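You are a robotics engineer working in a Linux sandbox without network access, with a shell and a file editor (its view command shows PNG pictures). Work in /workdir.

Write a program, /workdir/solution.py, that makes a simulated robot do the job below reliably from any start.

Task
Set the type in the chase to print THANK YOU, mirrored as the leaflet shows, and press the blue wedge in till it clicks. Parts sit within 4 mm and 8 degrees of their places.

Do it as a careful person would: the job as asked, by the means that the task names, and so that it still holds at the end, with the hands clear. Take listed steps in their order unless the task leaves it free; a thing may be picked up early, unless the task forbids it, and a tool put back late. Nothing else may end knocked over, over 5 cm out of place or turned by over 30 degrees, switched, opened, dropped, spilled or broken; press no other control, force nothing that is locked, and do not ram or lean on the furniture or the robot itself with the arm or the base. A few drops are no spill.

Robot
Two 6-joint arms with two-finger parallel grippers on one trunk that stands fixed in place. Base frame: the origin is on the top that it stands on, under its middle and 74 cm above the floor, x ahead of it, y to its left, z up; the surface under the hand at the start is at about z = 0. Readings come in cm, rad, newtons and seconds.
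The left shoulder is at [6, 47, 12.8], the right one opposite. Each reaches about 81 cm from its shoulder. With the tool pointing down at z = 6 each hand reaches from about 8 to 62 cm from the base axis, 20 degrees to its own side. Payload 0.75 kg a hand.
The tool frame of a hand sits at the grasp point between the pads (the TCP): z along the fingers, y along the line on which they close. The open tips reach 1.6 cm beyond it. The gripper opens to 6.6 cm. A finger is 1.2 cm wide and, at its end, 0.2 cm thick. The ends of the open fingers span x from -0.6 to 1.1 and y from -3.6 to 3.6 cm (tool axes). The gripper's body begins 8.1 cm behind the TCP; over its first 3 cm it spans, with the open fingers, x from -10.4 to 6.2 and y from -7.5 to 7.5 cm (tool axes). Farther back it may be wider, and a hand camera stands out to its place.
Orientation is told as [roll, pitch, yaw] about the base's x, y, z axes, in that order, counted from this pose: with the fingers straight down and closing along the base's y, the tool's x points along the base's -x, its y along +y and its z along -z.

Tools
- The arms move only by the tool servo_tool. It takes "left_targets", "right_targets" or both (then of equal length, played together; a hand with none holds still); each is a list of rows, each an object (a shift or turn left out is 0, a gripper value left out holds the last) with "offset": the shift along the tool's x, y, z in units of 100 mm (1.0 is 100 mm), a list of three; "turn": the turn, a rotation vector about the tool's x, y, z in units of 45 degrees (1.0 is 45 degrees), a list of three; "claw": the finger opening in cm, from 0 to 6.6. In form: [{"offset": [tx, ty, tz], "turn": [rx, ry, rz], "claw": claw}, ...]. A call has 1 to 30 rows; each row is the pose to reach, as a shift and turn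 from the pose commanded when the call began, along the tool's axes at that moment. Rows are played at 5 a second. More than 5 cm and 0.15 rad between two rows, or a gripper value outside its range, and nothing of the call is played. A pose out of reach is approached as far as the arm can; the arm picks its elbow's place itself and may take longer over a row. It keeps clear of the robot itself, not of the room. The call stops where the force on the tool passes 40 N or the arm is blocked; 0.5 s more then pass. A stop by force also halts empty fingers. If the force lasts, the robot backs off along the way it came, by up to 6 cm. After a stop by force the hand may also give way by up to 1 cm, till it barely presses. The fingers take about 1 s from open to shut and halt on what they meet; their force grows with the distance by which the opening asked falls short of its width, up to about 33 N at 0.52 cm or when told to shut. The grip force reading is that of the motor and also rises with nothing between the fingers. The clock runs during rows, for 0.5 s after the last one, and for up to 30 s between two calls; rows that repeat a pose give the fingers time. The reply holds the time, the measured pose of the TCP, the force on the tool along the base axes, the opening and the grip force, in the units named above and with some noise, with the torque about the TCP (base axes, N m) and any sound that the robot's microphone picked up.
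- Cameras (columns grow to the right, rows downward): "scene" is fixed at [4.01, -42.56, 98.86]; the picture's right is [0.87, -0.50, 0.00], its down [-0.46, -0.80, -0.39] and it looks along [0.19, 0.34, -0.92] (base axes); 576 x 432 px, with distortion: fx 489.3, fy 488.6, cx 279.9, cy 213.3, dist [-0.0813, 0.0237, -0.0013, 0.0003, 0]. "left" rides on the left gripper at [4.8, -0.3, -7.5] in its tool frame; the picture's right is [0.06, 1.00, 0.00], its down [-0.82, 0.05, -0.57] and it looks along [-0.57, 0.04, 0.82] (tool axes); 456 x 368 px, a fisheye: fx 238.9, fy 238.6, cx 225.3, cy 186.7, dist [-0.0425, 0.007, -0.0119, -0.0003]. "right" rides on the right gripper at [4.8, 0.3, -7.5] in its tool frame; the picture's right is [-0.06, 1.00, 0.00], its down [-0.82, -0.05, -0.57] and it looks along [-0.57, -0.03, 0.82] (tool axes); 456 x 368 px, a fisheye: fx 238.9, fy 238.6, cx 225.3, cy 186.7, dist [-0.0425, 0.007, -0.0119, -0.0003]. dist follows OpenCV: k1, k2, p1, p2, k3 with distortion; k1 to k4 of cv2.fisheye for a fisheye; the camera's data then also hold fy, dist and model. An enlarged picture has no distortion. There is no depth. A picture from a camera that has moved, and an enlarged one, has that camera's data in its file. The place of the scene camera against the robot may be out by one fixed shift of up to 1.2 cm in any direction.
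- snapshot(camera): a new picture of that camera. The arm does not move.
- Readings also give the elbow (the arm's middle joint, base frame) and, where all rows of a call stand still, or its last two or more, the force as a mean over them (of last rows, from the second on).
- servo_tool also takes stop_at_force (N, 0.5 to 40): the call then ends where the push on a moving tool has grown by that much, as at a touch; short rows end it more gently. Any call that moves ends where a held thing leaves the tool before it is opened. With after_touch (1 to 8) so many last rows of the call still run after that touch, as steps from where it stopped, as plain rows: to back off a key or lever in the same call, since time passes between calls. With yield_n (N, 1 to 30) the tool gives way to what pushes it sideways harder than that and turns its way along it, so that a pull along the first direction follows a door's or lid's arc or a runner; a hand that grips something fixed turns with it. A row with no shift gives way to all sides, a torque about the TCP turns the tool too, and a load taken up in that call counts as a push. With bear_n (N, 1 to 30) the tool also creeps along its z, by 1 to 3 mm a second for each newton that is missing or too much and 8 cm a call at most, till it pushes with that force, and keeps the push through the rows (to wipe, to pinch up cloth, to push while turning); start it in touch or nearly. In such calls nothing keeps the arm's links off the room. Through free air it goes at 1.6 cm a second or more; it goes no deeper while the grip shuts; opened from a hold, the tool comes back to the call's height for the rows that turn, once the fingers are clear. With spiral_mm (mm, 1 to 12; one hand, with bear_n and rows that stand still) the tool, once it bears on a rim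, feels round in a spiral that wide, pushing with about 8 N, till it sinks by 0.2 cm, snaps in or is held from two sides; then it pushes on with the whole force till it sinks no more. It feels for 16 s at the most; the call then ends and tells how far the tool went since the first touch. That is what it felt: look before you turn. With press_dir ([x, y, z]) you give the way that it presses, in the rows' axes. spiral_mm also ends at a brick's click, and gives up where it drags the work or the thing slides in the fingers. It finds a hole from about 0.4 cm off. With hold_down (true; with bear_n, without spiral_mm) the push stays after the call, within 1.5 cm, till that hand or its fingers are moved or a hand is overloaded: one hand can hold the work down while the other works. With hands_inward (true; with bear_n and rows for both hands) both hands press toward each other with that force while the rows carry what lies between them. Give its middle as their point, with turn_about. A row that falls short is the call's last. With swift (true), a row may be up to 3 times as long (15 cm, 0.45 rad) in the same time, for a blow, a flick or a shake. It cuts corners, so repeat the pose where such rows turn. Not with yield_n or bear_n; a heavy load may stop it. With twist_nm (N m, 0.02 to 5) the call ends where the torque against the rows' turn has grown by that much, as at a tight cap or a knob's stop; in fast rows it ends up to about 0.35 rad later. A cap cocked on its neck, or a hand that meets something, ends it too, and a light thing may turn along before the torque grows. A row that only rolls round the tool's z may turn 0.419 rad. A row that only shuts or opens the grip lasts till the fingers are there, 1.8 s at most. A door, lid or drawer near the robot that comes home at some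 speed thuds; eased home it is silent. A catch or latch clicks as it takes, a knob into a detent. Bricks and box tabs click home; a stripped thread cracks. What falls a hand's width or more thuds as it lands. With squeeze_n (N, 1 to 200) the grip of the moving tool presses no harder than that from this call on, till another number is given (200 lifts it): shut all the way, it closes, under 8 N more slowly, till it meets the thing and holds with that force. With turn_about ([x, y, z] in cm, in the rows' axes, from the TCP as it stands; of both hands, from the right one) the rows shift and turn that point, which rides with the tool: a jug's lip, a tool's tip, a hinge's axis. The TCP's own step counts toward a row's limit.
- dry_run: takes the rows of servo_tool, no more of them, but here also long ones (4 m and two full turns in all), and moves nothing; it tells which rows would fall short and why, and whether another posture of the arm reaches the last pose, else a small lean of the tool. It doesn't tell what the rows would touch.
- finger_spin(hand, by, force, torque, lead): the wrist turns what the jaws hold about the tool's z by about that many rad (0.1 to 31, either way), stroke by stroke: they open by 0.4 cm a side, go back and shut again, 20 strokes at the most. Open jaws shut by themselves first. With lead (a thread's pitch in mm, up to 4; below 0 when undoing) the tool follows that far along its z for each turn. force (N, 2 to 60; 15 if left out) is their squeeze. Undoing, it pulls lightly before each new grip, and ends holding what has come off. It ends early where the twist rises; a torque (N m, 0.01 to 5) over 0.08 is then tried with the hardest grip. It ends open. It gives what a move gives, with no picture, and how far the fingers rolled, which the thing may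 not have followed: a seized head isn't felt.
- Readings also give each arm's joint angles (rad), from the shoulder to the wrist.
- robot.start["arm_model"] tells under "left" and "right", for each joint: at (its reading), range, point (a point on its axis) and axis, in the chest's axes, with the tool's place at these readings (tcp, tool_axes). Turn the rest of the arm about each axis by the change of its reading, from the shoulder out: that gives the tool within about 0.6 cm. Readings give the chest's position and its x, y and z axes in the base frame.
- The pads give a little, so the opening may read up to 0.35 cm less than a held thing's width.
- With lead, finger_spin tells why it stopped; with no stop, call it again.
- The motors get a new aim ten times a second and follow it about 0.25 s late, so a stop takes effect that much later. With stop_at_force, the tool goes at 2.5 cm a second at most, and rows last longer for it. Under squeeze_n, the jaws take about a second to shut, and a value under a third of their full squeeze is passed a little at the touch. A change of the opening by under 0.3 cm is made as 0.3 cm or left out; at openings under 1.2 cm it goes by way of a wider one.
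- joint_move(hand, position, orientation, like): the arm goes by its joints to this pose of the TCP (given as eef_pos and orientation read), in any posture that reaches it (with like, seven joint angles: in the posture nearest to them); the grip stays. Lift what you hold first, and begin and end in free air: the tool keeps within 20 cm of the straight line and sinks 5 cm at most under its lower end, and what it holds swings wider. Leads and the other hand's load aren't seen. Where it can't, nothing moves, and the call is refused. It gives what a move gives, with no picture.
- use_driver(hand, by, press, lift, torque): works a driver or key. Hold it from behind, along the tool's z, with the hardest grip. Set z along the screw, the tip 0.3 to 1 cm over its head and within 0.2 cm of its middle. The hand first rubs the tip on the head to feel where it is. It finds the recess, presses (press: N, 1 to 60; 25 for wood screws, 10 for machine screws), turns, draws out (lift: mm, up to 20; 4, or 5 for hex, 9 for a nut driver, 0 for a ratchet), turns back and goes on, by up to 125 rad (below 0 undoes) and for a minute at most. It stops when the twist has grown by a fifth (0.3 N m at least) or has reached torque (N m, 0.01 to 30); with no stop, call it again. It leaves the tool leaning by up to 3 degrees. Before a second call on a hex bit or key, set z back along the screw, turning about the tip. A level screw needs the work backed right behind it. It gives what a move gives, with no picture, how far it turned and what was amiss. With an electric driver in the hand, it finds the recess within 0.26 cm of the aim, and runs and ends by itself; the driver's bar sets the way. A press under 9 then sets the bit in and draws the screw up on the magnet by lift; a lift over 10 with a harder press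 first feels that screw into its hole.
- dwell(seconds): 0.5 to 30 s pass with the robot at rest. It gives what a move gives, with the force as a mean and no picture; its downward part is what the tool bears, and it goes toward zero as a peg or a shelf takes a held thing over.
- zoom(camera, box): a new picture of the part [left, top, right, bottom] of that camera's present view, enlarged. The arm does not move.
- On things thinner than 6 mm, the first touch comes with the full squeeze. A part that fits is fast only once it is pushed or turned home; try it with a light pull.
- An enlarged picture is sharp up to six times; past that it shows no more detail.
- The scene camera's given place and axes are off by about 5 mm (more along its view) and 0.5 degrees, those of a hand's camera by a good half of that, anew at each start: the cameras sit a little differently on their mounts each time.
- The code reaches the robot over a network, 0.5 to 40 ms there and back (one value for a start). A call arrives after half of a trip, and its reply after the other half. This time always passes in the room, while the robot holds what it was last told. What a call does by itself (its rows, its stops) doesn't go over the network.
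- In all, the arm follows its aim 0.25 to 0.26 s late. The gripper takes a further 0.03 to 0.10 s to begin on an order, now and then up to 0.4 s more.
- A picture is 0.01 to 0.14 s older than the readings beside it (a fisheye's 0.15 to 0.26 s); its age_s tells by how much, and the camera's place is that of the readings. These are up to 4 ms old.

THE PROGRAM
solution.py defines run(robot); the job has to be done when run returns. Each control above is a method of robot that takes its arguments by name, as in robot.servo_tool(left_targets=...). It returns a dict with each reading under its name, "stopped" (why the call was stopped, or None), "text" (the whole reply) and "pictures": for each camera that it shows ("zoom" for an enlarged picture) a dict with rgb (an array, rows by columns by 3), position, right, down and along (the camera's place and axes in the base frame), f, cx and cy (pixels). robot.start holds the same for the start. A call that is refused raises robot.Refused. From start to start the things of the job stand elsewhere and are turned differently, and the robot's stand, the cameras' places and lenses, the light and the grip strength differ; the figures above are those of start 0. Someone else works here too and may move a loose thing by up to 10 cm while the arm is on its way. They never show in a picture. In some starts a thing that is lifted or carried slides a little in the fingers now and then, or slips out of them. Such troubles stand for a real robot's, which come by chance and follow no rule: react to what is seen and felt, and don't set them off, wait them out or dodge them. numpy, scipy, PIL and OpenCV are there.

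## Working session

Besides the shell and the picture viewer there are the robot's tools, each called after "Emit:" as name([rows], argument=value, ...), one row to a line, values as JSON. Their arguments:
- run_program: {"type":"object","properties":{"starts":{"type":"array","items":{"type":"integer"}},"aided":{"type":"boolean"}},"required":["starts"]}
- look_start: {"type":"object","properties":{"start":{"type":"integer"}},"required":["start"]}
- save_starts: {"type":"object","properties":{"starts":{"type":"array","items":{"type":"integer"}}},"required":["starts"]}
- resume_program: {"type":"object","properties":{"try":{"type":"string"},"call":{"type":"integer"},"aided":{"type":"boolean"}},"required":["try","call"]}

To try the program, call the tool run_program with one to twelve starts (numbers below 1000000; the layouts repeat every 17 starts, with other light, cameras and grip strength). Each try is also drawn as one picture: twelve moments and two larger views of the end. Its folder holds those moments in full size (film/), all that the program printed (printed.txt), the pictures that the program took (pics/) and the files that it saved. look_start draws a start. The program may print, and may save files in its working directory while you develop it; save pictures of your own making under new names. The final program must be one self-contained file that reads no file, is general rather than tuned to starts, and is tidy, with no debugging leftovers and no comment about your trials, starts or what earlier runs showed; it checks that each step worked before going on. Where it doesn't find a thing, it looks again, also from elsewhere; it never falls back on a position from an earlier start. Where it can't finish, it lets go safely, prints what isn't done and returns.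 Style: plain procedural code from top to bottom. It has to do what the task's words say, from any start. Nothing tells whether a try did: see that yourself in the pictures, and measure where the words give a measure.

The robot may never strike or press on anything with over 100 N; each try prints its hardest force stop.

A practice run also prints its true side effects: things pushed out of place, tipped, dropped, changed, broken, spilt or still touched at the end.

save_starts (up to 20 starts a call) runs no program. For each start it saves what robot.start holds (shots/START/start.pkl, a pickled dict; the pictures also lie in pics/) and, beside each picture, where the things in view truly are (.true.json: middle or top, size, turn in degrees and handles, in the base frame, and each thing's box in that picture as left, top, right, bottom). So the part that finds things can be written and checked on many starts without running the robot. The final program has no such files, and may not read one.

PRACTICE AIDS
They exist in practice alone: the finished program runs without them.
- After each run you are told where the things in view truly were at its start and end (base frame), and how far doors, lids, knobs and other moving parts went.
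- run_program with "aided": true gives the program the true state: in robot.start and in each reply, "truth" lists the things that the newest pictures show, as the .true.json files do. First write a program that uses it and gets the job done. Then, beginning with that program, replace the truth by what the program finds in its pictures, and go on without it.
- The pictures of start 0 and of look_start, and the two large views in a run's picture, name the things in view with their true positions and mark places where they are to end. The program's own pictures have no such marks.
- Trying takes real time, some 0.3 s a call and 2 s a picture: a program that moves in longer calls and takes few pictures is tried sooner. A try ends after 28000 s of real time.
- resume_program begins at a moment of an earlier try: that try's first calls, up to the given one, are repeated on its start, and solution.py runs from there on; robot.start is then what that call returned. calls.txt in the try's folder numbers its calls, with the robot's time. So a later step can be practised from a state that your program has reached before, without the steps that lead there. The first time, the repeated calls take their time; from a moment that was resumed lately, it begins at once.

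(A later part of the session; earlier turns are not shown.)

```bash
cd /workdir && cat src/a_geom.py src/a2_parts.py src/b_motion.py
```

```text
"""Set THANK YOU in the chase, mirrored as the leaflet shows, and lock it with the wedge.

Lengths are in cm, angles in rad, poses are 4 x 4 matrices. The world frame has the table
at z = 0 and its x and y along the lines of the mat, whose grid also calibrates the arms.
"""
import re
from itertools import product
from types import SimpleNamespace

import cv2
import numpy as np
from numpy.linalg import inv, norm
from scipy.spatial import cKDTree
from scipy.spatial.transform import Rotation

X, Y, Z = np.eye(3)
DOWN = np.diag([-1.0, 1.0, -1.0])      # tool axes with the fingers straight down


class Trouble(Exception):
    """A step did not work out."""


# ---------------------------------------------------------------- geometry

def rot(vector):
    return cv2.Rodrigues(np.asarray(vector, float))[0]


def rotvec(matrix):
    return Rotation.from_matrix(matrix).as_rotvec()


def pose(rotation=np.eye(3), position=(0, 0, 0)):
    result = np.eye(4)
    result[:3, :3], result[:3, 3] = rotation, position
    return result


def shift(x=0.0, y=0.0, z=0.0):
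    return pose(position=(x, y, z))


def turn(vector, about=(0, 0, 0)):
    rotation = rot(vector)
    return pose(rotation, about - rotation @ about)


def apply(frame, points):
    return np.asarray(points, float) @ frame[:3, :3].T + frame[:3, 3]


def nudge(frame, change):
    """Turn a pose about its origin and shift it, both along the outer axes."""
    return pose(rot(change[:3]) @ frame[:3, :3], frame[:3, 3] + change[3:6])


def difference(goal, frame):
    """The change that nudges frame into goal."""
    return np.r_[rotvec(goal[:3, :3] @ frame[:3, :3].T), goal[:3, 3] - frame[:3, 3]]


def heading(frame):
    return np.arctan2(frame[1, 0] - frame[0, 1], frame[0, 0] + frame[1, 1])


def lean(frame):
    return np.arccos(np.clip(frame[2, 2], -1, 1))


def wrap(value, period=2 * np.pi):
    return (value + period / 2) % period - period / 2


def box(centre, size):
    return np.array(centre, float), np.array(size, float) / 2


def corners(solid):
    return solid[0] + solid[1] * np.array(list(product((-1, 1), repeat=3)))



# ---------------------------------------------------------------- the things

# A part's frame lies in the middle of its foot: x along the row, y toward the letter's top.
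MAT_SIZE, MAT_TOP, GRID = np.array([28.0, 64.0]), 0.8, 2.0
WIDTH = {"T": 2.2, "H": 2.3, "A": 2.5, "N": 2.4, "K": 2.4, "Y": 2.5, "O": 2.2, "U": 2.2, "heart": 2.45,
         "L": 2.0, "E": 2.0, "V": 2.6, "blank": 2.35}
KINDS = [kind for kind in WIDTH if kind != "blank"]    # a blank is a block whose letter has not been seen
LENGTH, SHOULDER, FACE = 3.0, 2.12, 2.3    # a block's length, and the height of its wood and its letter
POCKET = np.array([12.0, 9.4])
FLOOR, WALL = 0.3, 1.2                     # the chase's floor over the mat, and its walls over the floor
RIM = np.array([14.8, 12.2])
LEAFLET_WIDTH, LEAFLET_LEAN = 42, 0.47

SOLIDS = {kind: [box((0, 0, SHOULDER / 2), (width, LENGTH, SHOULDER))] for kind, width in WIDTH.items()}
SOLIDS["bar"] = [box((0, 0, 0.8), (11.8, 1.6, 1.6))]
SOLIDS["wedge"] = [box((0, 0, 0.9), (11.8, 1.6, 0.6)), box((0, 0, 0.3), (11.8, 1.0, 0.6)), box((0, 0, 2.2), (4.4, 1.0, 2.0))]
SOLIDS["chase"] = [box((0, 0, -FLOOR / 2), (*RIM, FLOOR)), box((0, -6.8, 0.45), (4.2, 1.4, 1.5))] + [
    box(np.r_[side * (RIM + POCKET) / 4, WALL / 2], np.r_[np.where(side, (RIM - POCKET) / 2, RIM), WALL])
    for side in np.array([(1, 0), (-1, 0), (0, 1), (0, -1)])]
SOLIDS["mat"] = [box((0, 0, MAT_TOP / 2), (*MAT_SIZE, MAT_TOP))]
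SOLIDS["leaflet"] = [box((0, 5, 15), (LEAFLET_WIDTH + 0.6, 10, 30))]
SOLIDS["trunk"] = [box((0, 0, 50), (9, 9, 100))]
SOLIDS["stand"] = [box((0, 0, 1), (18, 18, 2)), box((0, 0, 8), (12, 12, 16))]


def make_thing(kind, place, score=0.0):
    return SimpleNamespace(kind=kind, pose=place, score=score, ink=0.0, seated=False, staged=False)


def middle(thing):
    return apply(thing.pose, SOLIDS[thing.kind][0][0])


def solids_of(things):
    """The boxes of these things, as inverse poses and half sizes."""
    pairs = [(inv(thing.pose @ shift(*centre)), half) for thing in things for centre, half in SOLIDS[thing.kind]]
    return np.reshape([pair[0] for pair in pairs], (-1, 4, 4)), np.reshape([pair[1] for pair in pairs], (-1, 3))


def gaps(points, solids):
    """Each point's distance from the nearest box, below zero inside."""
    frames, halves = solids
    beyond = np.abs(points @ frames[:, :3, :3].transpose(0, 2, 1) + frames[:, None, :3, 3]) - halves[:, None]
    return (norm(np.maximum(beyond, 0), axis=2) + np.minimum(beyond.max(axis=2), 0)).min(axis=0)


def skin(solid, pitch):
    """Points all over a box."""
    centre, half = solid
    points = np.array(list(product(*[np.linspace(-1, 1, int(2 * size / pitch) + 2) for size in half])))
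    return centre + half * points[np.abs(points).max(axis=1) == 1]


TIP = 1.6                                  # how far the fingertips reach beyond the tool's point
PAD = 0.25                                 # and how far their middle lies from it along x
OPEN = 6.6
FINGER = np.array([(PAD + x * (0.6 + 0.25 * up), y * (0.15 + 0.25 * up), TIP - up)
                   for up in (0, 0.3, 0.6, 1, 1.5, 2, 3, 4, 5, 7) for x in (-1, -0.5, 0, 0.5, 1) for y in (0, 1)])
HAND = np.vstack([skin(solid, 1.5) for solid in (
    box((0, 0, -9), (4.6, 15, 6)), box((4.5, 0, -9), (3.4, 3, 4.6)),
    box((-7, 0, -12.4), (6.8, 4.4, 4.2)), box((0, 0, -18), (7, 7, 12)))])


def fingers(opening):
    return [(FINGER + Y * opening / 2) * (1, side, 1) for side in (-1, 1)]

# ---------------------------------------------------------------- the arms

JOINTS = [0, 1, 3, 4, 5, 6]            # the third entry of the readings is no joint
# How far a joint's aim has to lead it when it turns up and when it turns down, and how that grows with its load.
LEAD = np.array([[3, 9, 2, 2, 2, 3.5], [-2.5, -4.5, -12, -1.5, -4, -3.5]]) * 1e-3
LOAD_LEAD = np.array([[0, 9, 0, 40, 20, 0], [0, 25, 0, 40, 20, 0]]) * 1e-3


def make_arm(start, name):
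    model = start["arm_model"][name]
    chest = pose(Rotation.from_matrix(np.array(start["chest axes"]).T).as_matrix(), start["chest position"])
    axes = np.array(model["axis"])[JOINTS] @ chest[:3, :3].T
    tool = pose(Rotation.from_matrix(np.array(model["tool_axes"]).T).as_matrix(), model["tcp"])
    arm = SimpleNamespace(
        name=name, zero=np.array(model["at"])[JOINTS], limits=np.array(model["range"])[JOINTS],
        points=apply(chest, np.array(model["point"])[JOINTS]), axes=axes / norm(axes, axis=1)[:, None],
        tool=chest @ tool, errors=np.zeros(17), fixes=[], lead=LEAD.copy(),
        aim=None, adrift=True, held=None, parked=False, calibrated=False, cast=np.zeros(2))
    read_arm(arm, start)
    arm.mount = inv(arm.reading) @ camera_pose(start["pictures"][name])
    return arm


def read_arm(arm, reply):
    rotation = Rotation.from_euler("xyz", reply[arm.name + "_orientation"]).as_matrix() @ DOWN
    arm.reading = pose(rotation, reply[arm.name + "_eef_pos"])
    angles = np.array(reply[arm.name + "_joint angles"])[JOINTS]
    exact = solve_joints(arm, arm.reading, angles)
    arm.q = angles if exact is None else exact
    arm.opening = reply[arm.name + "_gripper_width"]
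    arm.force = np.array(reply[arm.name + "_ft_force"])


def chain(arm, q):
    """The tool's pose as the motors reckon it, and its Jacobian (turn, then shift)."""
    rotation, origin = np.eye(3), np.zeros(3)
    points, axes = np.empty((6, 3)), np.empty((6, 3))
    for i in range(6):
        points[i], axes[i] = rotation @ arm.points[i] + origin, rotation @ arm.axes[i]
        rotation = rotation @ rot(arm.axes[i] * (q[i] - arm.zero[i]))
        origin = points[i] - rotation @ arm.points[i]
    tool = pose(rotation, origin) @ arm.tool
    return tool, np.vstack([axes.T, np.cross(axes, tool[:3, 3] - points).T])


def solve_joints(arm, goal, q):
    for _ in range(25):
        tool, jacobian = chain(arm, q)
        step = np.linalg.lstsq(jacobian, difference(goal, tool), rcond=1e-6)[0]
        size = np.abs(step).max()
        q = q + step * min(1, 0.4 / max(size, 1e-9))
        if size < 1e-4:
            return q
    return None


def loads(arm, q):
    """The lever of the hand's weight on each joint, in forearm lengths."""
    tool, jacobian = chain(arm, q)
    return (jacobian[5] + np.cross(jacobian[:3].T, -10 * tool[:3, 2])[:, 2]) / 30


def joint_errors(arm, q, errors):
    return errors[:6] + np.r_[0, errors[6:8], 0, errors[8], 0] * loads(arm, q)


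def tool_pose(arm, q=None, errors=None):
    """The true pose of the tool, with the joints' zero errors and sag and the arm's place allowed for."""
    q = arm.q if q is None else q
    errors = arm.errors if errors is None else errors
    return shift(*errors[15:]) @ chain(arm, q + joint_errors(arm, q, errors))[0]


def lens(arm, errors=None):
    """The true pose of the hand's camera on the tool."""
    errors = arm.errors if errors is None else errors
    return pose(rot(errors[9:12]), errors[12:15]) @ arm.mount


def posture(arm, goal, near=None, spare=1):
    """Joint readings at which the tool truly has this pose, or None if it lacks that much reach to spare."""
    errors = arm.errors
    goal = shift(*-errors[15:]) @ goal
    wrist = apply(goal, inv(arm.tool)[:3] @ np.r_[arm.points[4], 1]) - arm.points[1]
    if norm(wrist) > norm(np.diff(arm.points[[1, 2, 4]], axis=0), axis=1).sum() - 1 - 0.8 * spare:
        return None
    q = near
    if near is None:
        known = arm.points[4] - arm.points[1]
        swing = wrap(np.arctan2(wrist[1], wrist[0]) - np.arctan2(known[1], known[0])) * np.sign(arm.axes[0, 2])
        q = np.array([arm.zero[0] + swing, 0.2, 1.6, 0, 1.3, 0])
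        q[5] = heading(inv(chain(arm, q)[0]) @ goal) * np.sign(arm.axes[5] @ arm.tool[:3, 2])
    q = solve_joints(arm, goal, q)
    if q is None:
        return None
    if near is None:
        q[5] = wrap(q[5])
    q = q - joint_errors(arm, q, errors)
    margin = np.r_[q - arm.limits[:, 0], arm.limits[:, 1] - q, q[4] - 0.23, 1.77 - abs(q[3])].min()
    return q if margin > 0.02 + 0.05 * spare else None


def calibrate(arm, whole=False):
    """Fit the arm's errors to its camera's fixes on the grid, which repeats across the mat."""
    spread = np.r_[[0.04] * 6, [0.01] * 3, [0.005] * 3, [0.25] * 3, 50, 50]
    fixes = arm.fixes[-50:]

    def misses(errors):
        return np.array([difference(seen, tool_pose(arm, q, errors) @ lens(arm, errors)) for q, seen in fixes])

    for stage in ("level", "place") if whole else ("place",):
        noise = np.array([0.003] * 3 + ([1e3] * 2 if stage == "level" else [0.06] * 2) + [0.06])
        if stage == "place" and whole:
            phase = np.exp(2j * np.pi * misses(arm.errors)[:, 3:5] / GRID).sum(axis=0)
            arm.errors[15:] += np.angle(phase) * GRID / (2 * np.pi)
        for soft in (8, 4, 2, 2) if whole else (2,):
            miss = misses(arm.errors)
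            slopes = np.stack([(miss - misses(arm.errors + 1e-5 * unit)) / 1e-5 / noise for unit in np.eye(17)], axis=2)
            miss[:, 3:5] = wrap(miss[:, 3:5], GRID)
            miss /= noise
            weight = 1 / (1 + (miss ** 2).mean(axis=1) / soft ** 2)
            normal = np.einsum("n,nij,nik->jk", weight, slopes, slopes) + np.diag(spread ** -2.0)
            pull = np.einsum("n,nij,ni->j", weight, slopes, miss) - arm.errors / spread ** 2
            arm.errors = arm.errors + np.linalg.solve(normal, pull)


def take_reply(job, reply):
    for arm in job.arms:
        read_arm(arm, reply)
    for sound in re.findall("snap|click|pop", reply["text"].partition("heard")[2]):
        job.locked = sound != "pop"
    dbg_reply(job, reply)  # dbg
    return reply


def anchor(job, arm):
    """Tell the arm to be where it is, so that its commanded pose is known."""
    angles = Rotation.from_matrix(arm.reading[:3, :3] @ DOWN).as_euler("xyz")
    aim = arm.q.copy()
    take_reply(job, job.robot.joint_move(hand=arm.name, position=arm.reading[:3, 3].tolist(),
                                         orientation=angles.tolist()))
    arm.aim, arm.adrift = aim, False


def rows_for(arm, aims):
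    back = inv(chain(arm, arm.aim)[0])
    rows, last = [], np.zeros(3)
    for q in aims:
        step = back @ chain(arm, q)[0]
        short = rotvec(step[:3, :3])
        last = min(short, short * (1 - 2 * np.pi / max(norm(short), 1e-9)), key=lambda vector: norm(vector - last))
        rows.append({"offset": (step[:3, 3] / 10).tolist(), "turn": (last / (np.pi / 4)).tolist()})
    return rows


def play(job, arm, aims, claw=None, **options):
    """Send joint aims as servo rows. Returns False if the arm was stopped on the way."""
    fine = []
    for before, after in zip([arm.aim] + aims, aims):
        change = np.abs(chain(arm, before)[1] @ (after - before))
        count = int(max(norm(change[:3]) / 0.135, norm(change[3:]) / 4.3)) + 1
        fine += list(np.linspace(before, after, count + 1)[1:])
    for first in range(0, len(fine), 22):
        part = fine[first:first + 22]
        rows = rows_for(arm, part)
        if claw is not None:
            rows = [dict(row, claw=float(claw)) for row in rows]
        reply = take_reply(job, job.robot.servo_tool(**{arm.name + "_targets": rows}, **options))
        arm.aim = part[-1]
        if reply["stopped"] or "out of reach" in reply["text"]:
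            arm.aim, arm.adrift = arm.q.copy(), True
            return False
    return True


def follow(job, arm, path, hold=0, learn=True, **options):
    """Run through these postures, each joint's aim leading it by as much as its friction asks."""
    if arm.adrift and tool_pose(arm)[2, 3] > 6.5:
        anchor(job, arm)
    aims, here, ahead = [], arm.q, arm.aim - arm.q
    before = arm.q, arm.aim  # dbg
    way = np.zeros(6)
    still = np.abs(path - here).max(axis=0) < 1.2e-3
    for q in np.where(still, here, path):
        moving = np.abs(q - here) > 2e-4
        way = np.where(moving, np.sign(q - here), way)
        lead = arm.lead + LOAD_LEAD * loads(arm, q)
        ahead = np.where(way > 0, lead[0], np.where(way < 0, lead[1], ahead))
        if not aims:
            aims.append(here + ahead)
        aims.append(q + ahead)
        here = q
    done = play(job, arm, aims + [aims[-1]] * hold, **options)
    DBG['notes'].append(dict(arm=arm.name, before=before, aim=arm.aim, goal=here, q=arm.q, way=way, done=done, learn=learn, hold=hold, options=options, held=arm.held and arm.held.kind, adrift=arm.adrift, aims=np.array(aims), force=arm.force, clock=job.clock))  # dbg
    if done and learn:
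        behind = np.clip(here - arm.q, -0.005, 0.005)
        arm.lead += 0.35 * behind * np.array([way > 0, way < 0])
        arm.lead = np.clip(arm.lead, LEAD - 0.015, LEAD + 0.015)
    return done


def line(arm, goals, step):
    """Postures along straight ways through these poses of the tool, slowing down at each."""
    path, start = [arm.q], tool_pose(arm)
    for goal in goals:
        change = difference(goal, start)
        count = int(np.ceil(max(norm(change[3:]) / step, norm(change[:3]) / (0.08 * min(1, 2 * step)), 1e-6)))
        for share in np.r_[np.arange(1, count), count - 0.3, count] / count:
            path.append(posture(arm, nudge(start, change * share), path[-1], spare=0))
            if path[-1] is None:
                raise Trouble("the %s arm does not reach" % arm.name)
        start = goal
    return path[1:]


def glide(job, arm, *goals, step=1.0, **options):
    return follow(job, arm, line(arm, goals, step), **options)


def miss_of(arm, goal):
    """How far the fingertips' neighbourhood is from where goal would have it."""
    change = difference(goal, tool_pose(arm))
    return norm(change[3:]) + 3 * norm(change[:3])


def settle(job, arm, goal, within=0.06, tries=4, **options):
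    """Go to a pose in free air and correct until the readings agree with it."""
    for _ in range(tries):
        if not glide(job, arm, goal, hold=1, **options):
            raise Trouble("the %s arm was stopped" % arm.name)
        if miss_of(arm, goal) < within:
            break


def set_claw(job, arm, claw, rows=3, **options):
    return play(job, arm, [arm.aim] * rows, claw=claw, **options)


def sweep(start, goal, slow=1.0):
    """Postures from start to goal by the joints, easing in and out."""
    size = np.abs((goal - start) * [1.6, 1.4, 1.2, 1, 1, 1]).max() * slow
    count = int(np.ceil(size / 0.13)) + 3
    speed = np.minimum(1, np.minimum(np.arange(1, count + 1), np.arange(count, 0, -1)) ** 1.5 / 4)
    return [start + (goal - start) * share for share in np.cumsum(speed) / speed.sum()]
```

```bash
cd /workdir && cat src/c_pictures.py src/d_ways.py src/e1_match.py
```

```text
# ---------------------------------------------------------------- pictures

WIDE = [95, 0, 355, 200]                   # the part of a hand camera's view ahead of the fingers
MAT_TINT = np.array([-0.32, -0.135])       # tints are log(red / green) and log(blue / green)


def camera_pose(raw):
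    axes = np.c_[raw["right"], raw["down"], raw["along"]]
    return pose(Rotation.from_matrix(axes).as_matrix(), raw["position"])


def make_picture(raw, place):
    shades = np.log(cv2.GaussianBlur(raw["rgb"].astype("f4"), (0, 0), 0.8) + 10)
    valid = np.zeros(shades.shape[:2], "u1")
    valid[2:-2, 2:-2] = 1
    return SimpleNamespace(pose=place, f=raw["f"], centre=np.array([raw["cx"], raw["cy"]]),
                           shades=shades, valid=valid, cast=np.zeros(2))


def tint(shades):
    return shades[..., ::2] - shades[..., 1:2]


def is_green(shades):
    colour = tint(shades)
    return (colour[..., 0] < -0.15) & (colour[..., 1] < 0.05)


def cast_of(shades, share):
    """A camera's colour cast, the greenest share of these shades being the mat's."""
    colour = tint(shades)
    return np.median(colour[colour[:, 0] <= np.quantile(colour[:, 0], share)], axis=0) - MAT_TINT


def recast(pic, cast):
    pic.shades[..., ::2] -= (cast - pic.cast).astype("f4")
    pic.cast = cast


def project(pic, points):
    local = (points - pic.pose[:3, 3]) @ pic.pose[:3, :3]
    return local[..., :2] / np.maximum(local[..., 2:], 1e-3) * pic.f + pic.centre


def rays(pic, pixels):
    flat = (pixels - pic.centre) / pic.f
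    return np.concatenate([flat, np.ones_like(flat[..., :1])], axis=-1)


def sample(image, pixels):
    flat = np.ascontiguousarray(pixels, "f4").reshape(-1, 2)
    rows = np.zeros((len(flat) // 500 + 1, 500, 2), "f4")
    rows.reshape(-1, 2)[:len(flat)] = flat
    values = cv2.remap(image, rows, None, cv2.INTER_LINEAR).reshape((-1,) + image.shape[2:])
    return values[:len(flat)].reshape(pixels.shape[:-1] + image.shape[2:])


def lattice(centre, half, pitch, level):
    """Level points round a centre, x down the rows and y along them."""
    xs, ys = [np.arange(-int(size / pitch), int(size / pitch) + 1) * pitch for size in half]
    return np.stack(np.broadcast_arrays(centre[0] + xs[:, None], centre[1] + ys, level), axis=-1)


def from_above(pic, points):
    pixels = project(pic, points)
    return sample(pic.shades, pixels), sample(pic.valid, pixels) > 0


def grid_marks(pic):
    """Pixels on the mat's lines, and the lines' directions there."""
    green = is_green(cv2.GaussianBlur(pic.shades, (0, 0), 1.3)).astype("u1")
    green = cv2.erode(cv2.morphologyEx(green, cv2.MORPH_CLOSE, np.ones((3, 3))) * pic.valid, np.ones((9, 9)))
    gy, gx = np.gradient(cv2.GaussianBlur(pic.shades.mean(axis=2), (0, 0), 1.1))
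    (gxy, gxx), gyy = np.gradient(gx), np.gradient(gy, axis=0)
    ridge = np.hypot((gxx - gyy) / 2, gxy) - (gxx + gyy) / 2
    angle = np.arctan2(-2 * gxy, gyy - gxx) / 2
    across = np.dstack([np.cos(angle), np.sin(angle)])
    step = (gx * across[..., 0] + gy * across[..., 1]) / np.maximum(ridge, 1e-9)
    rows, columns = np.nonzero((green > 0) & (np.abs(step) < 0.55) & (ridge > 0))
    best = np.argsort(-ridge[rows, columns])[:int(0.5 * green.sum() * pic.pose[2, 3] / pic.f)]
    rows, columns = rows[best], columns[best]
    across = across[rows, columns]
    return np.c_[columns, rows] + step[rows, columns, None] * across, across[:, ::-1] * (-1, 1)


def fix_on_grid(pic, origin, rough):
    """The camera's pose from the mat's grid, or None. A rough pose is searched round first."""
    def hits(place, sights):
        along = sights @ place[:3, :3].T
        return place[:2, 3] - origin + along[:, :2] * (MAT_TOP - place[2, 3]) / along[:, 2:]

    pixels, directions = grid_marks(pic)
    place, height = pic.pose, pic.pose[2, 3] - MAT_TOP
    sights = rays(pic, pixels)
    run = np.abs(hits(place, rays(pic, pixels + directions)) - hits(place, sights))
    down = -sights @ place[2, :3] / norm(sights, axis=1)
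    keep = (down > 0.55) & (run.min(axis=1) < 0.45 * run.max(axis=1))
    sights, down, axis = sights[keep], down[keep], run[keep].argmin(axis=1)
    if min(axis.sum(), len(axis) - axis.sum()) < 120:
        return None
    if rough:
        some = slice(0, None, len(axis) // 500 + 1)
        turns = np.array(list(product(np.arange(-0.12, 0.121, 0.02), repeat=3)))
        along = (sights[some] @ (Rotation.from_rotvec(turns).as_matrix() @ place[:3, :3]).transpose(0, 2, 1))
        phase = (-np.where(axis[some], along[..., 1], along[..., 0]) / along[..., 2] * 2 * np.pi / GRID).astype("f4")
        lifts = np.arange(-2.1, 2.11, 0.3, dtype="f4")
        groups = np.eye(2, dtype="f4")[axis[some]]
        waves = np.array([np.cos(phase * up) @ groups + 1j * (np.sin(phase * up) @ groups)
                          for up in lifts + np.float32(height)])
        i, k = np.unravel_index(np.abs(waves).sum(axis=2).argmax(), waves.shape[:2])
        slide = wrap(origin - place[:2, 3] - np.angle(waves[i, k]) * GRID / (2 * np.pi), GRID)
        place = nudge(place, np.r_[turns[k], slide, lifts[i]])
    index = np.arange(len(axis)), axis
    for tolerance in (0.5, 0.35, 0.2, 0.15, 0.1, 0.08, 0.06, 0.06):
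        now = hits(place, sights)[index]
        slopes = np.stack([(hits(nudge(place, 1e-5 * unit), sights)[index] - now) / 1e-5 for unit in np.eye(6)], axis=1)
        miss = wrap(now, GRID)
        weight = np.clip(1 - (miss * down / tolerance) ** 2, 0, 1) ** 2 * down ** 2
        normal = slopes.T @ (slopes * weight[:, None]) + 1e-6 * np.eye(6)
        place = nudge(place, -np.linalg.solve(normal, slopes.T @ (weight * miss)))
    doubt = 0.02 * np.sqrt(np.diag(inv(normal))[:3].sum())
    pic.grid = (np.mean(np.abs(miss) < 0.06), doubt, len(miss))  # dbg
    return place if np.mean(np.abs(miss) < 0.06) > 0.6 and doubt < 0.002 else None


def take_picture(job, arm, window=WIDE):
    """A picture from an arm's camera, placed by the arm and, where it shows enough, by the grid."""
    reply = job.robot.zoom(camera=arm.name, box=window)
    raw = reply["pictures"]["zoom"]
    if 'truth' in reply: job.truth = reply['truth']  # dbg
    q = solve_joints(arm, camera_pose(raw) @ inv(arm.mount), arm.q)
    pic = make_picture(raw, tool_pose(arm, q) @ lens(arm))
    pic.q = q
    for finger in fingers(arm.opening - 0.2) + fingers(arm.opening + 0.3):
        outline = project(pic, apply(pic.pose @ inv(lens(arm)), finger[finger[:, 2] > -4] + 0.1 * Z))
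        cv2.fillConvexPoly(pic.valid, cv2.convexHull(np.clip(outline, -5e3, 5e3).astype("i4")), 0)
    recast(pic, arm.cast if arm.calibrated else cast_of(pic.shades[pic.valid > 0], 0.3))
    seen = fix_on_grid(pic, job.mat.pose[:2, 3], rough=not arm.calibrated)
    pic.seen = seen  # dbg
    dbg_pic(job, arm, pic, raw)  # dbg
    if seen is not None:
        arm.fixes.append((q, seen))
        if arm.calibrated:
            calibrate(arm)
            pic.pose = tool_pose(arm, q) @ lens(arm)
    return pic


# ---------------------------------------------------------------- ways through the room

def obstacles(job, *ignored):
    return solids_of([thing for thing in job.fixtures + job.things if all(thing is not other for other in ignored)])


def room(points, tool, solids):
    """The least distance of these points of the tool from the boxes and the table."""
    points = apply(tool, points)
    return min(gaps(points, solids).min(), points[:, 2].min())


def free_room(arm, tool, solids):
    ends = fingers(arm.opening)
    if arm.held:
        ends += [apply(arm.grip, skin(solid, 1.5)) for solid in SOLIDS[arm.held.kind]]
    return room(np.vstack(ends + [HAND]), tool, solids)


def plan_way(job, arm, goal):
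    """Postures that lead to the posture goal clear of everything, or None."""
    solids = obstacles(job, arm.held)
    ends = tool_pose(arm), tool_pose(arm, goal)
    margin = min([1.2] + [free_room(arm, end, solids) - 0.1 for end in ends])

    def leg(start, end):
        path = [] if start is end else sweep(start, end, 1.4 if arm.held else 1)
        return path if all(free_room(arm, tool_pose(arm, q), solids) > margin for q in path) else None

    def stops(q, tool):
        """The posture itself, and others that are raised and drawn toward the mat's middle line."""
        yield 0, q
        for rise, draw in ((3, 0), (6, 0.3), (3, 0.8), (10, 0.8), (6, 1.3)):
            stop = posture(arm, shift(draw * (job.mat.pose[0, 3] - tool[0, 3]), 0, rise) @ tool, q)
            if stop is not None and leg(q, stop):
                yield rise + 8 * draw, stop

    direct = leg(arm.q, goal)
    if direct is not None:
        return direct
    for (_, first), (_, last) in sorted(product(stops(arm.q, ends[0]), stops(goal, ends[1])), key=lambda pair: pair[0][0] + pair[1][0]):
        legs = leg(first, last), leg(arm.q, first), leg(last, goal)
        if None not in legs:
            return legs[1] + legs[0] + legs[2]
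    return None


def allowed(job, arm, path):
    """Whether the robot itself lets the arm run through these postures."""
    rows = rows_for(arm, path[::-1][::len(path) // 28 + 1][::-1])
    text = job.robot.dry_run(**{arm.name + "_targets": rows})["text"]
    if "fall short" in text: say(job, "dry run", text[text.find("("):][:100])  # dbg
    return "fall short" not in text


def park(job, arm):
    if not arm.parked:
        aside = arm.points[1] * (1, 1, 0) + (20, 7 * np.sign(arm.points[1, 1]), 24)
        path = plan_way(job, arm, posture(arm, pose(DOWN, aside)))
        if path is None or not follow(job, arm, path):
            raise Trouble("the %s arm cannot get out of the way" % arm.name)
        arm.parked = True


def travel(job, arm, goal, beyond=()):
    """Go to a posture, the other arm standing aside. False if it, or those beyond it, cannot be had."""
    for other in job.arms:
        if other is not arm:
            park(job, other)
    path = plan_way(job, arm, goal)
    if path is None or not allowed(job, arm, path + list(beyond)):
        return False
    arm.parked = False
    if not follow(job, arm, path, hold=1):
        raise Trouble("the %s arm was stopped on its way" % arm.name)
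    return True


def effort(arm, q):
    return np.abs((q - arm.q) * [1.6, 1.4, 1.2, 1, 1, 0.6]).max() + 2 * arm.parked


def window_on(arm, point, radius):
    """The part of the fisheye picture that shows a ball round a point."""
    local = apply(inv(tool_pose(arm) @ lens(arm)), point)
    off_axis = np.arctan2(norm(local[:2]), local[2])
    half = min(110, 240 * radius / norm(local))
    centre = np.clip((226, 186) + 236 * off_axis * local[:2] / norm(local[:2]), half, (456 - half, 368 - half))
    return np.round(np.r_[centre - half, centre + half]).astype(int).tolist()


def look(job, target, distance, slant=(0, 0), radius=None, arms=None, spin=None):
    """Aim a hand camera down at a point, its sight slanted so much along x and y, and take a picture."""
    solids = obstacles(job)
    for stretch in (0, 0.25, 0.5, 0.8):
        options = []
        for arm, yaw, ahead in product(arms or job.arms, np.arange(12) * np.pi / 6, (0.03, 0.3) if radius else (0.03,)):
            outward = target[:2] - arm.points[1, :2]
            sight = np.r_[slant + stretch * outward / norm(outward) * np.sign(norm(outward) - 30), -1]
            sight /= norm(sight)
            rotation = rot(Z * yaw) @ DOWN
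            own = rotation @ (-np.sin(ahead), 0, np.cos(ahead))
            rotation = rot(np.cross(own, sight) / np.sinc(np.arccos(min(1, own @ sight)) / np.pi)) @ rotation
            tool = pose(rotation, target - distance * sight - rotation @ arm.mount[:3, 3])
            q = posture(arm, tool)
            if q is not None and free_room(arm, tool, solids) > (1.5 if arm.calibrated else 3):
                wish = 0 if spin is None else 3 * abs(wrap(yaw - spin))
                options.append((effort(arm, q) + wish + 2 * np.arccos(min(1, -rotation[2, 2])), arm, q))
        for _, arm, q in sorted(options, key=lambda option: option[0])[:4]:
            if travel(job, arm, q):
                return take_picture(job, arm, window_on(arm, target, radius) if radius else WIDE)
    say(job, "no view of", target, slant)  # dbg
    return None


# ---------------------------------------------------------------- matching things to pictures

def arc(x, y, radius, first, last):
    return [(x + radius * np.cos(a), y + radius * np.sin(a)) for a in np.radians(np.linspace(first, last, 12))]


def glyph(kind):
    """The ink on a block, mirrored as type is, at 50 pixels to the cm."""
    a = WIDTH[kind] / 2 - 0.25
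    b = a - 0.21
    strokes = {
        "T": [[(-2, 1.04), (2, 1.04)], [(0, 1), (0, -2)]],
        "H": [[(-b, 2), (-b, -2)], [(b, 2), (b, -2)], [(-b, 0), (b, 0)]],
        "A": [[(-b - 0.1, -1.6), (0, 1.45), (b + 0.1, -1.6)], [(-0.5, -0.45), (0.5, -0.45)]],
        "N": [[(-b, 2), (-b, -1.3), (b, 1.3), (b, -2)]],
        "K": [[(b, 2), (b, -2)], [(-b - 0.2, 1.5), (b, -0.3)], [(0.25, 0.2), (-b - 0.2, -1.5)]],
        "Y": [[(-b - 0.15, 1.5), (0, -0.1), (b + 0.15, 1.5)], [(0, -0.1), (0, -2)]],
        "O": [arc(0, 1.04 - b, b, 0, 180) + arc(0, b - 1.04, b, 180, 360) + [(b, 1.04 - b)]],
        "U": [[(-b, 2)] + arc(0, b - 1.04, b, 180, 360) + [(b, 2)]],
        "L": [[(b, 2), (b, -2)], [(-2, -1.04), (2, -1.04)]],
        "E": [[(b, 2), (b, -2)], [(-2, -1.04), (2, -1.04)], [(-2, 1.04), (2, 1.04)], [(-0.4, 0), (b, 0)]],
        "V": [[(-b - 0.1, 1.6), (0, -1.45), (b + 0.1, 1.6)]],
        "heart": [arc(0.49, 0.5, 0.53, -40, 155) + arc(-0.49, 0.5, 0.53, 25, 220) + [(0, -1.02)]]}[kind]
    ink = np.zeros((201, 201), "u1")
    strokes = [np.round(np.array(stroke) * 50 + 100).astype("i4") for stroke in strokes]
    if kind == "heart":
        cv2.fillPoly(ink, strokes, 1)
    else:
        cv2.polylines(ink, strokes, False, 1, 20)
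        reach = np.abs(np.arange(-100, 101) / 50)
        ink *= (reach <= a) & (reach[:, None] <= 1.25)
    return ink.astype("f4")


GLYPHS = {(kind, blur): cv2.GaussianBlur(glyph(kind), (0, 0), 50 * blur) for kind in KINDS for blur in (0.06, 0.12)}


def ink_at(kind, points, blur, sight):
    """The ink at these points of a block's face. The raised strokes look thicker along a slanting sight."""
    depths = np.array([-0.5, 0, 0.5])[:, None, None] * (FACE - SHOULDER)
    slant = sight[:2] / max(sight[2], 0.2 * norm(sight))
    return sample(GLYPHS[kind, blur], (points[:, :2] + depths * slant) * 50 + 100).max(axis=0)


def edges(solid, pitch):
    """Points along a box's edges, each with the edge's direction and the normals of its two faces."""
    centre, half = solid
    counts = np.ceil(2 * half / pitch).astype(int)
    rows = np.array([np.roll([((2 * i + 1) / count - 1, a, b), X, a * Y, b * Z], axis, axis=1)
                     for axis, count in enumerate(counts) for i, a, b in product(range(count), (-1, 1), (-1, 1))])
    rows[:, 0] = centre + half * rows[:, 0]
    return rows


def faces(solid):
    """Points on a box's faces, each with the face's normal."""
    centre, half = solid
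    rows = np.array([np.roll([(side, a, b), side * X], axis, axis=1) for axis, side in product(range(3), (-1, 1))
                     for a, b in product(*[np.linspace(-0.7, 0.7, 3 + int(size)) for size in np.roll(half, -axis)[1:]])])
    rows[:, 0] = centre + half * rows[:, 0]
    return rows


def looks_of(kind):
    """What a thing shows: edges, faces of a tint and, on type, the ink."""
    solids = SOLIDS[kind][1:2] if kind == "chase" else SOLIDS[kind]
    looks = SimpleNamespace(
        edges=np.vstack([edges((centre, half - 0.025), min(0.6, half[0] / 3.5)) for centre, half in solids]),
        paint=np.vstack([faces(solid) for solid in solids]), tint=TINTS.get(kind, TINTS["wood"]),
        face=np.zeros((0, 3)))
    if kind == "wedge":
        looks.edges = looks.edges[(np.abs(looks.edges[:, 0, 2] - 0.6) > 0.1) | (np.abs(looks.edges[:, 0, 1]) > 0.7)]
    if kind == "chase":
        pocket = edges(box((0, 0, WALL / 2 - 0.06), (*POCKET, WALL - 0.12)), 0.6)
        pocket[:, 2:] = Z
        looks.edges = np.vstack([looks.edges, pocket, edges(box((0, 0, (WALL - FLOOR) / 2), (*RIM, WALL + FLOOR)), 0.6)])
    if kind in KINDS:
        half = np.array([WIDTH[kind], LENGTH]) / 2
        margin = [((*(half - 0.13) * side, SHOULDER), Z) for side in product((-1, 0, 1), (-1, 1))]
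        looks.paint = np.vstack([looks.paint[looks.paint[:, 1, 2] < 1], margin])
        looks.face = lattice((0, 0), half - 0.06, 0.13, (SHOULDER + FACE) / 2).reshape(-1, 3)
    return looks


TINTS = {"wood": (0.15, -0.28), "bar": (0.32, -0.22), "wedge": (-0.39, 0.35), "chase": (0.8, -0.08)}
LOOKS = {kind: looks_of(kind) for kind in list(WIDTH) + ["bar", "wedge", "chase"]}


def hidden(points, eye, solids):
    """Which points lie behind one of the boxes."""
    frames, halves = solids
    start = (frames[:, :3, :3] @ eye + frames[:, :3, 3])[:, None]
    along = (points - eye) @ frames[:, :3, :3].transpose(0, 2, 1) + 1e-9
    one, two = [(side * (halves[:, None] - 0.06) - start) / along for side in (-1, 1)]
    entry, leaving = np.minimum(one, two).max(axis=2), np.maximum(one, two).min(axis=2)
    return ((entry < leaving) & (entry < 1 - 0.25 / norm(along, axis=2)) & (leaving > 0)).any(axis=0)


def shades_at(pic, places, points):
    """The picture's shades at these points of a thing, for each of its poses."""
    views = (inv(pic.pose) @ places).astype("f4")
    local = points.astype("f4") @ views[:, :3, :3].transpose(0, 2, 1) + views[:, None, :3, 3]
    return sample(pic.shades, local[..., :2] / local[..., 2:] * pic.f + pic.centre.astype("f4"))


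def correlation(values, patterns):
    values, patterns = values - values.mean(axis=-1, keepdims=True), patterns - patterns.mean(axis=0)
    spread = np.sqrt((values ** 2).sum(axis=-1, keepdims=True) + 0.05 ** 2 * len(patterns))
    return values / spread @ (patterns / (norm(patterns, axis=0) + 1e-6))


def inkiness(kind, shades):
    """Hearts are redder than the wood. Letters are darker and greyer, which tells them from shadows."""
    return shades @ np.float32((1, -1, 0) if kind == "heart" else (-1, -0.5, 1))


def likeness(shades, colour):
    red, green, blue = np.moveaxis(shades, -1, 0)
    off = ((red - green - colour[0]) ** 2 + (blue - green - colour[1]) ** 2) / float(0.12 + 0.25 * norm(colour)) ** 2
    return 1 / (1 + off ** 2)


def sightings(kind, place, pics, others):
    """For each picture, the points of a thing at this pose that are not covered in it."""
    looks, others = LOOKS[kind], list(others) + [make_thing(kind, place)] * (kind in ("chase", "wedge"))
    solids = solids_of(others)
    result = []
    for pic in pics:
        def shown(points):
            points = apply(place, points)
            inside = sample(pic.valid, project(pic, points)) > 0
            return inside & ~hidden(points, pic.pose[:3, 3], solids) if others and inside.any() else inside

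        eye = apply(inv(place), pic.pose[:3, 3])
        lines, paint = [rows[shown(rows[:, 0])] for rows in (looks.edges, looks.paint)]
        across = np.cross(lines[:, 1], eye - lines[:, 0])
        facing = np.clip(2.5 * (eye[2] - FACE) / norm(eye - FACE * Z) - 0.4, 0, 1)
        face = looks.face[shown(looks.face)]
        facing *= len(face) / len(looks.face) if len(face) > 0.4 * len(looks.face) else 0
        if len(lines) > 0.15 * len(looks.edges):
            result.append(SimpleNamespace(
                pic=pic, edges=lines, across=across / norm(across, axis=1)[:, None], paint=paint, face=face,
                ink=facing and ink_at(kind, face, 0.06, eye - FACE * Z), pixel=norm(eye) / pic.f, facing=facing))
    return result


def rate(kind, places, seen, reach):
    """For each pose a score, and how well the edges, the tint and the ink are borne out."""
    colour = LOOKS[kind].tint
    edge, paint, ink = np.zeros((3, len(places)))
    length, area = np.full((2, len(places)), 1e-6)
    for view in seen:
        eyes = (inv(places) @ view.pic.pose)[:, :3, 3]

        def cosines(rows):
            return (np.einsum("nk,pjk->jnp", eyes, rows[:, 1:]) - np.einsum("pk,pjk->jp", rows[:, 0], rows[:, 1:])[:, None]) / (
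                norm(eyes[0] - rows[:, 0], axis=1))

        along, first, second = cosines(view.edges)
        weight = np.clip(np.maximum(first, second) / 0.15, 0, 1) * np.sqrt(np.clip(1 - along ** 2, 0, 1))
        one, two = [shades_at(view.pic, places, view.edges[:, 0] + side * max(reach, view.pixel) * view.across) for side in (-1, 1)]
        step = np.maximum.reduce(list(np.moveaxis(np.abs(one - two), -1, 0)))
        own = 1 if kind == "chase" else 0.4 + 0.6 * np.maximum(likeness(one, colour), likeness(two, colour))
        edge += (weight * own * step / (step + 0.15)).sum(axis=1)
        length += weight.sum(axis=1)
        weight = np.clip(cosines(view.paint)[0] - 0.1, 0, 0.5)
        paint += (weight * likeness(shades_at(view.pic, places, view.paint[:, 0]), colour)).sum(axis=1)
        area += weight.sum(axis=1)
        if view.facing:
            ink += view.facing * correlation(inkiness(kind, shades_at(view.pic, places, view.face)), view.ink)
    facing = sum(view.facing for view in seen)
    ink /= max(facing, 1e-3)
    gain = (edge - 0.3 * length) / (0.4 * max(1, sum(len(view.edges) for view in seen)))
    return gain + 0.3 * paint / area + min(1, facing) * (ink - 0.4), edge / length, paint / area, ink


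def match(kind, place, pics, spread, others=()):
    """The thing at the pose near place that explains the pictures best. spread: its doubt in turn and shift."""
    random = np.random.default_rng(0)
    hub = shift(*SOLIDS[kind][0][0])
    spread = np.array(spread, float)
    mean, scatter = np.zeros(6), np.eye(6)

    def poses(samples):
        places = np.tile(place @ hub, (len(samples), 1, 1))
        places[:, :3, :3] = Rotation.from_rotvec(samples[:, :3] * spread[:3]).as_matrix() @ places[:, :3, :3]
        places[:, :3, 3] += samples[:, 3:] * spread[3:]
        return places @ inv(hub)

    coarse = max(0.06, 0.6 * spread[3:].max(), 0.4 * norm(SOLIDS[kind][0][1]) * spread[:3].max())
    for i, reach in enumerate(np.geomspace(coarse, 0.035, 16)):
        if i % 5 == 0:
            seen = sightings(kind, poses(mean[None])[0], pics, others)
        samples = mean + random.normal(size=(100, 6)) @ np.linalg.cholesky(scatter).T
        best = samples[np.argsort(0.003 * (samples ** 2).sum(axis=1) - rate(kind, poses(samples), seen, reach)[0])[:14]]
        scatter = 0.35 * scatter + 0.65 * (best - mean).T @ (best - mean) / len(best) + 1e-5 * np.eye(6)
        mean = best.mean(axis=0)
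    return judge(kind, poses(mean[None])[0], pics, others)


def judge(kind, place, pics, others=()):
    thing, seen = make_thing(kind, place), sightings(kind, place, pics, others)
    thing.score, thing.edge, thing.paint, thing.ink = [value[0] for value in rate(kind, place[None], seen, 0.07)]
    thing.facing, thing.views = sum(view.facing for view in seen), len(seen)
    return thing
```

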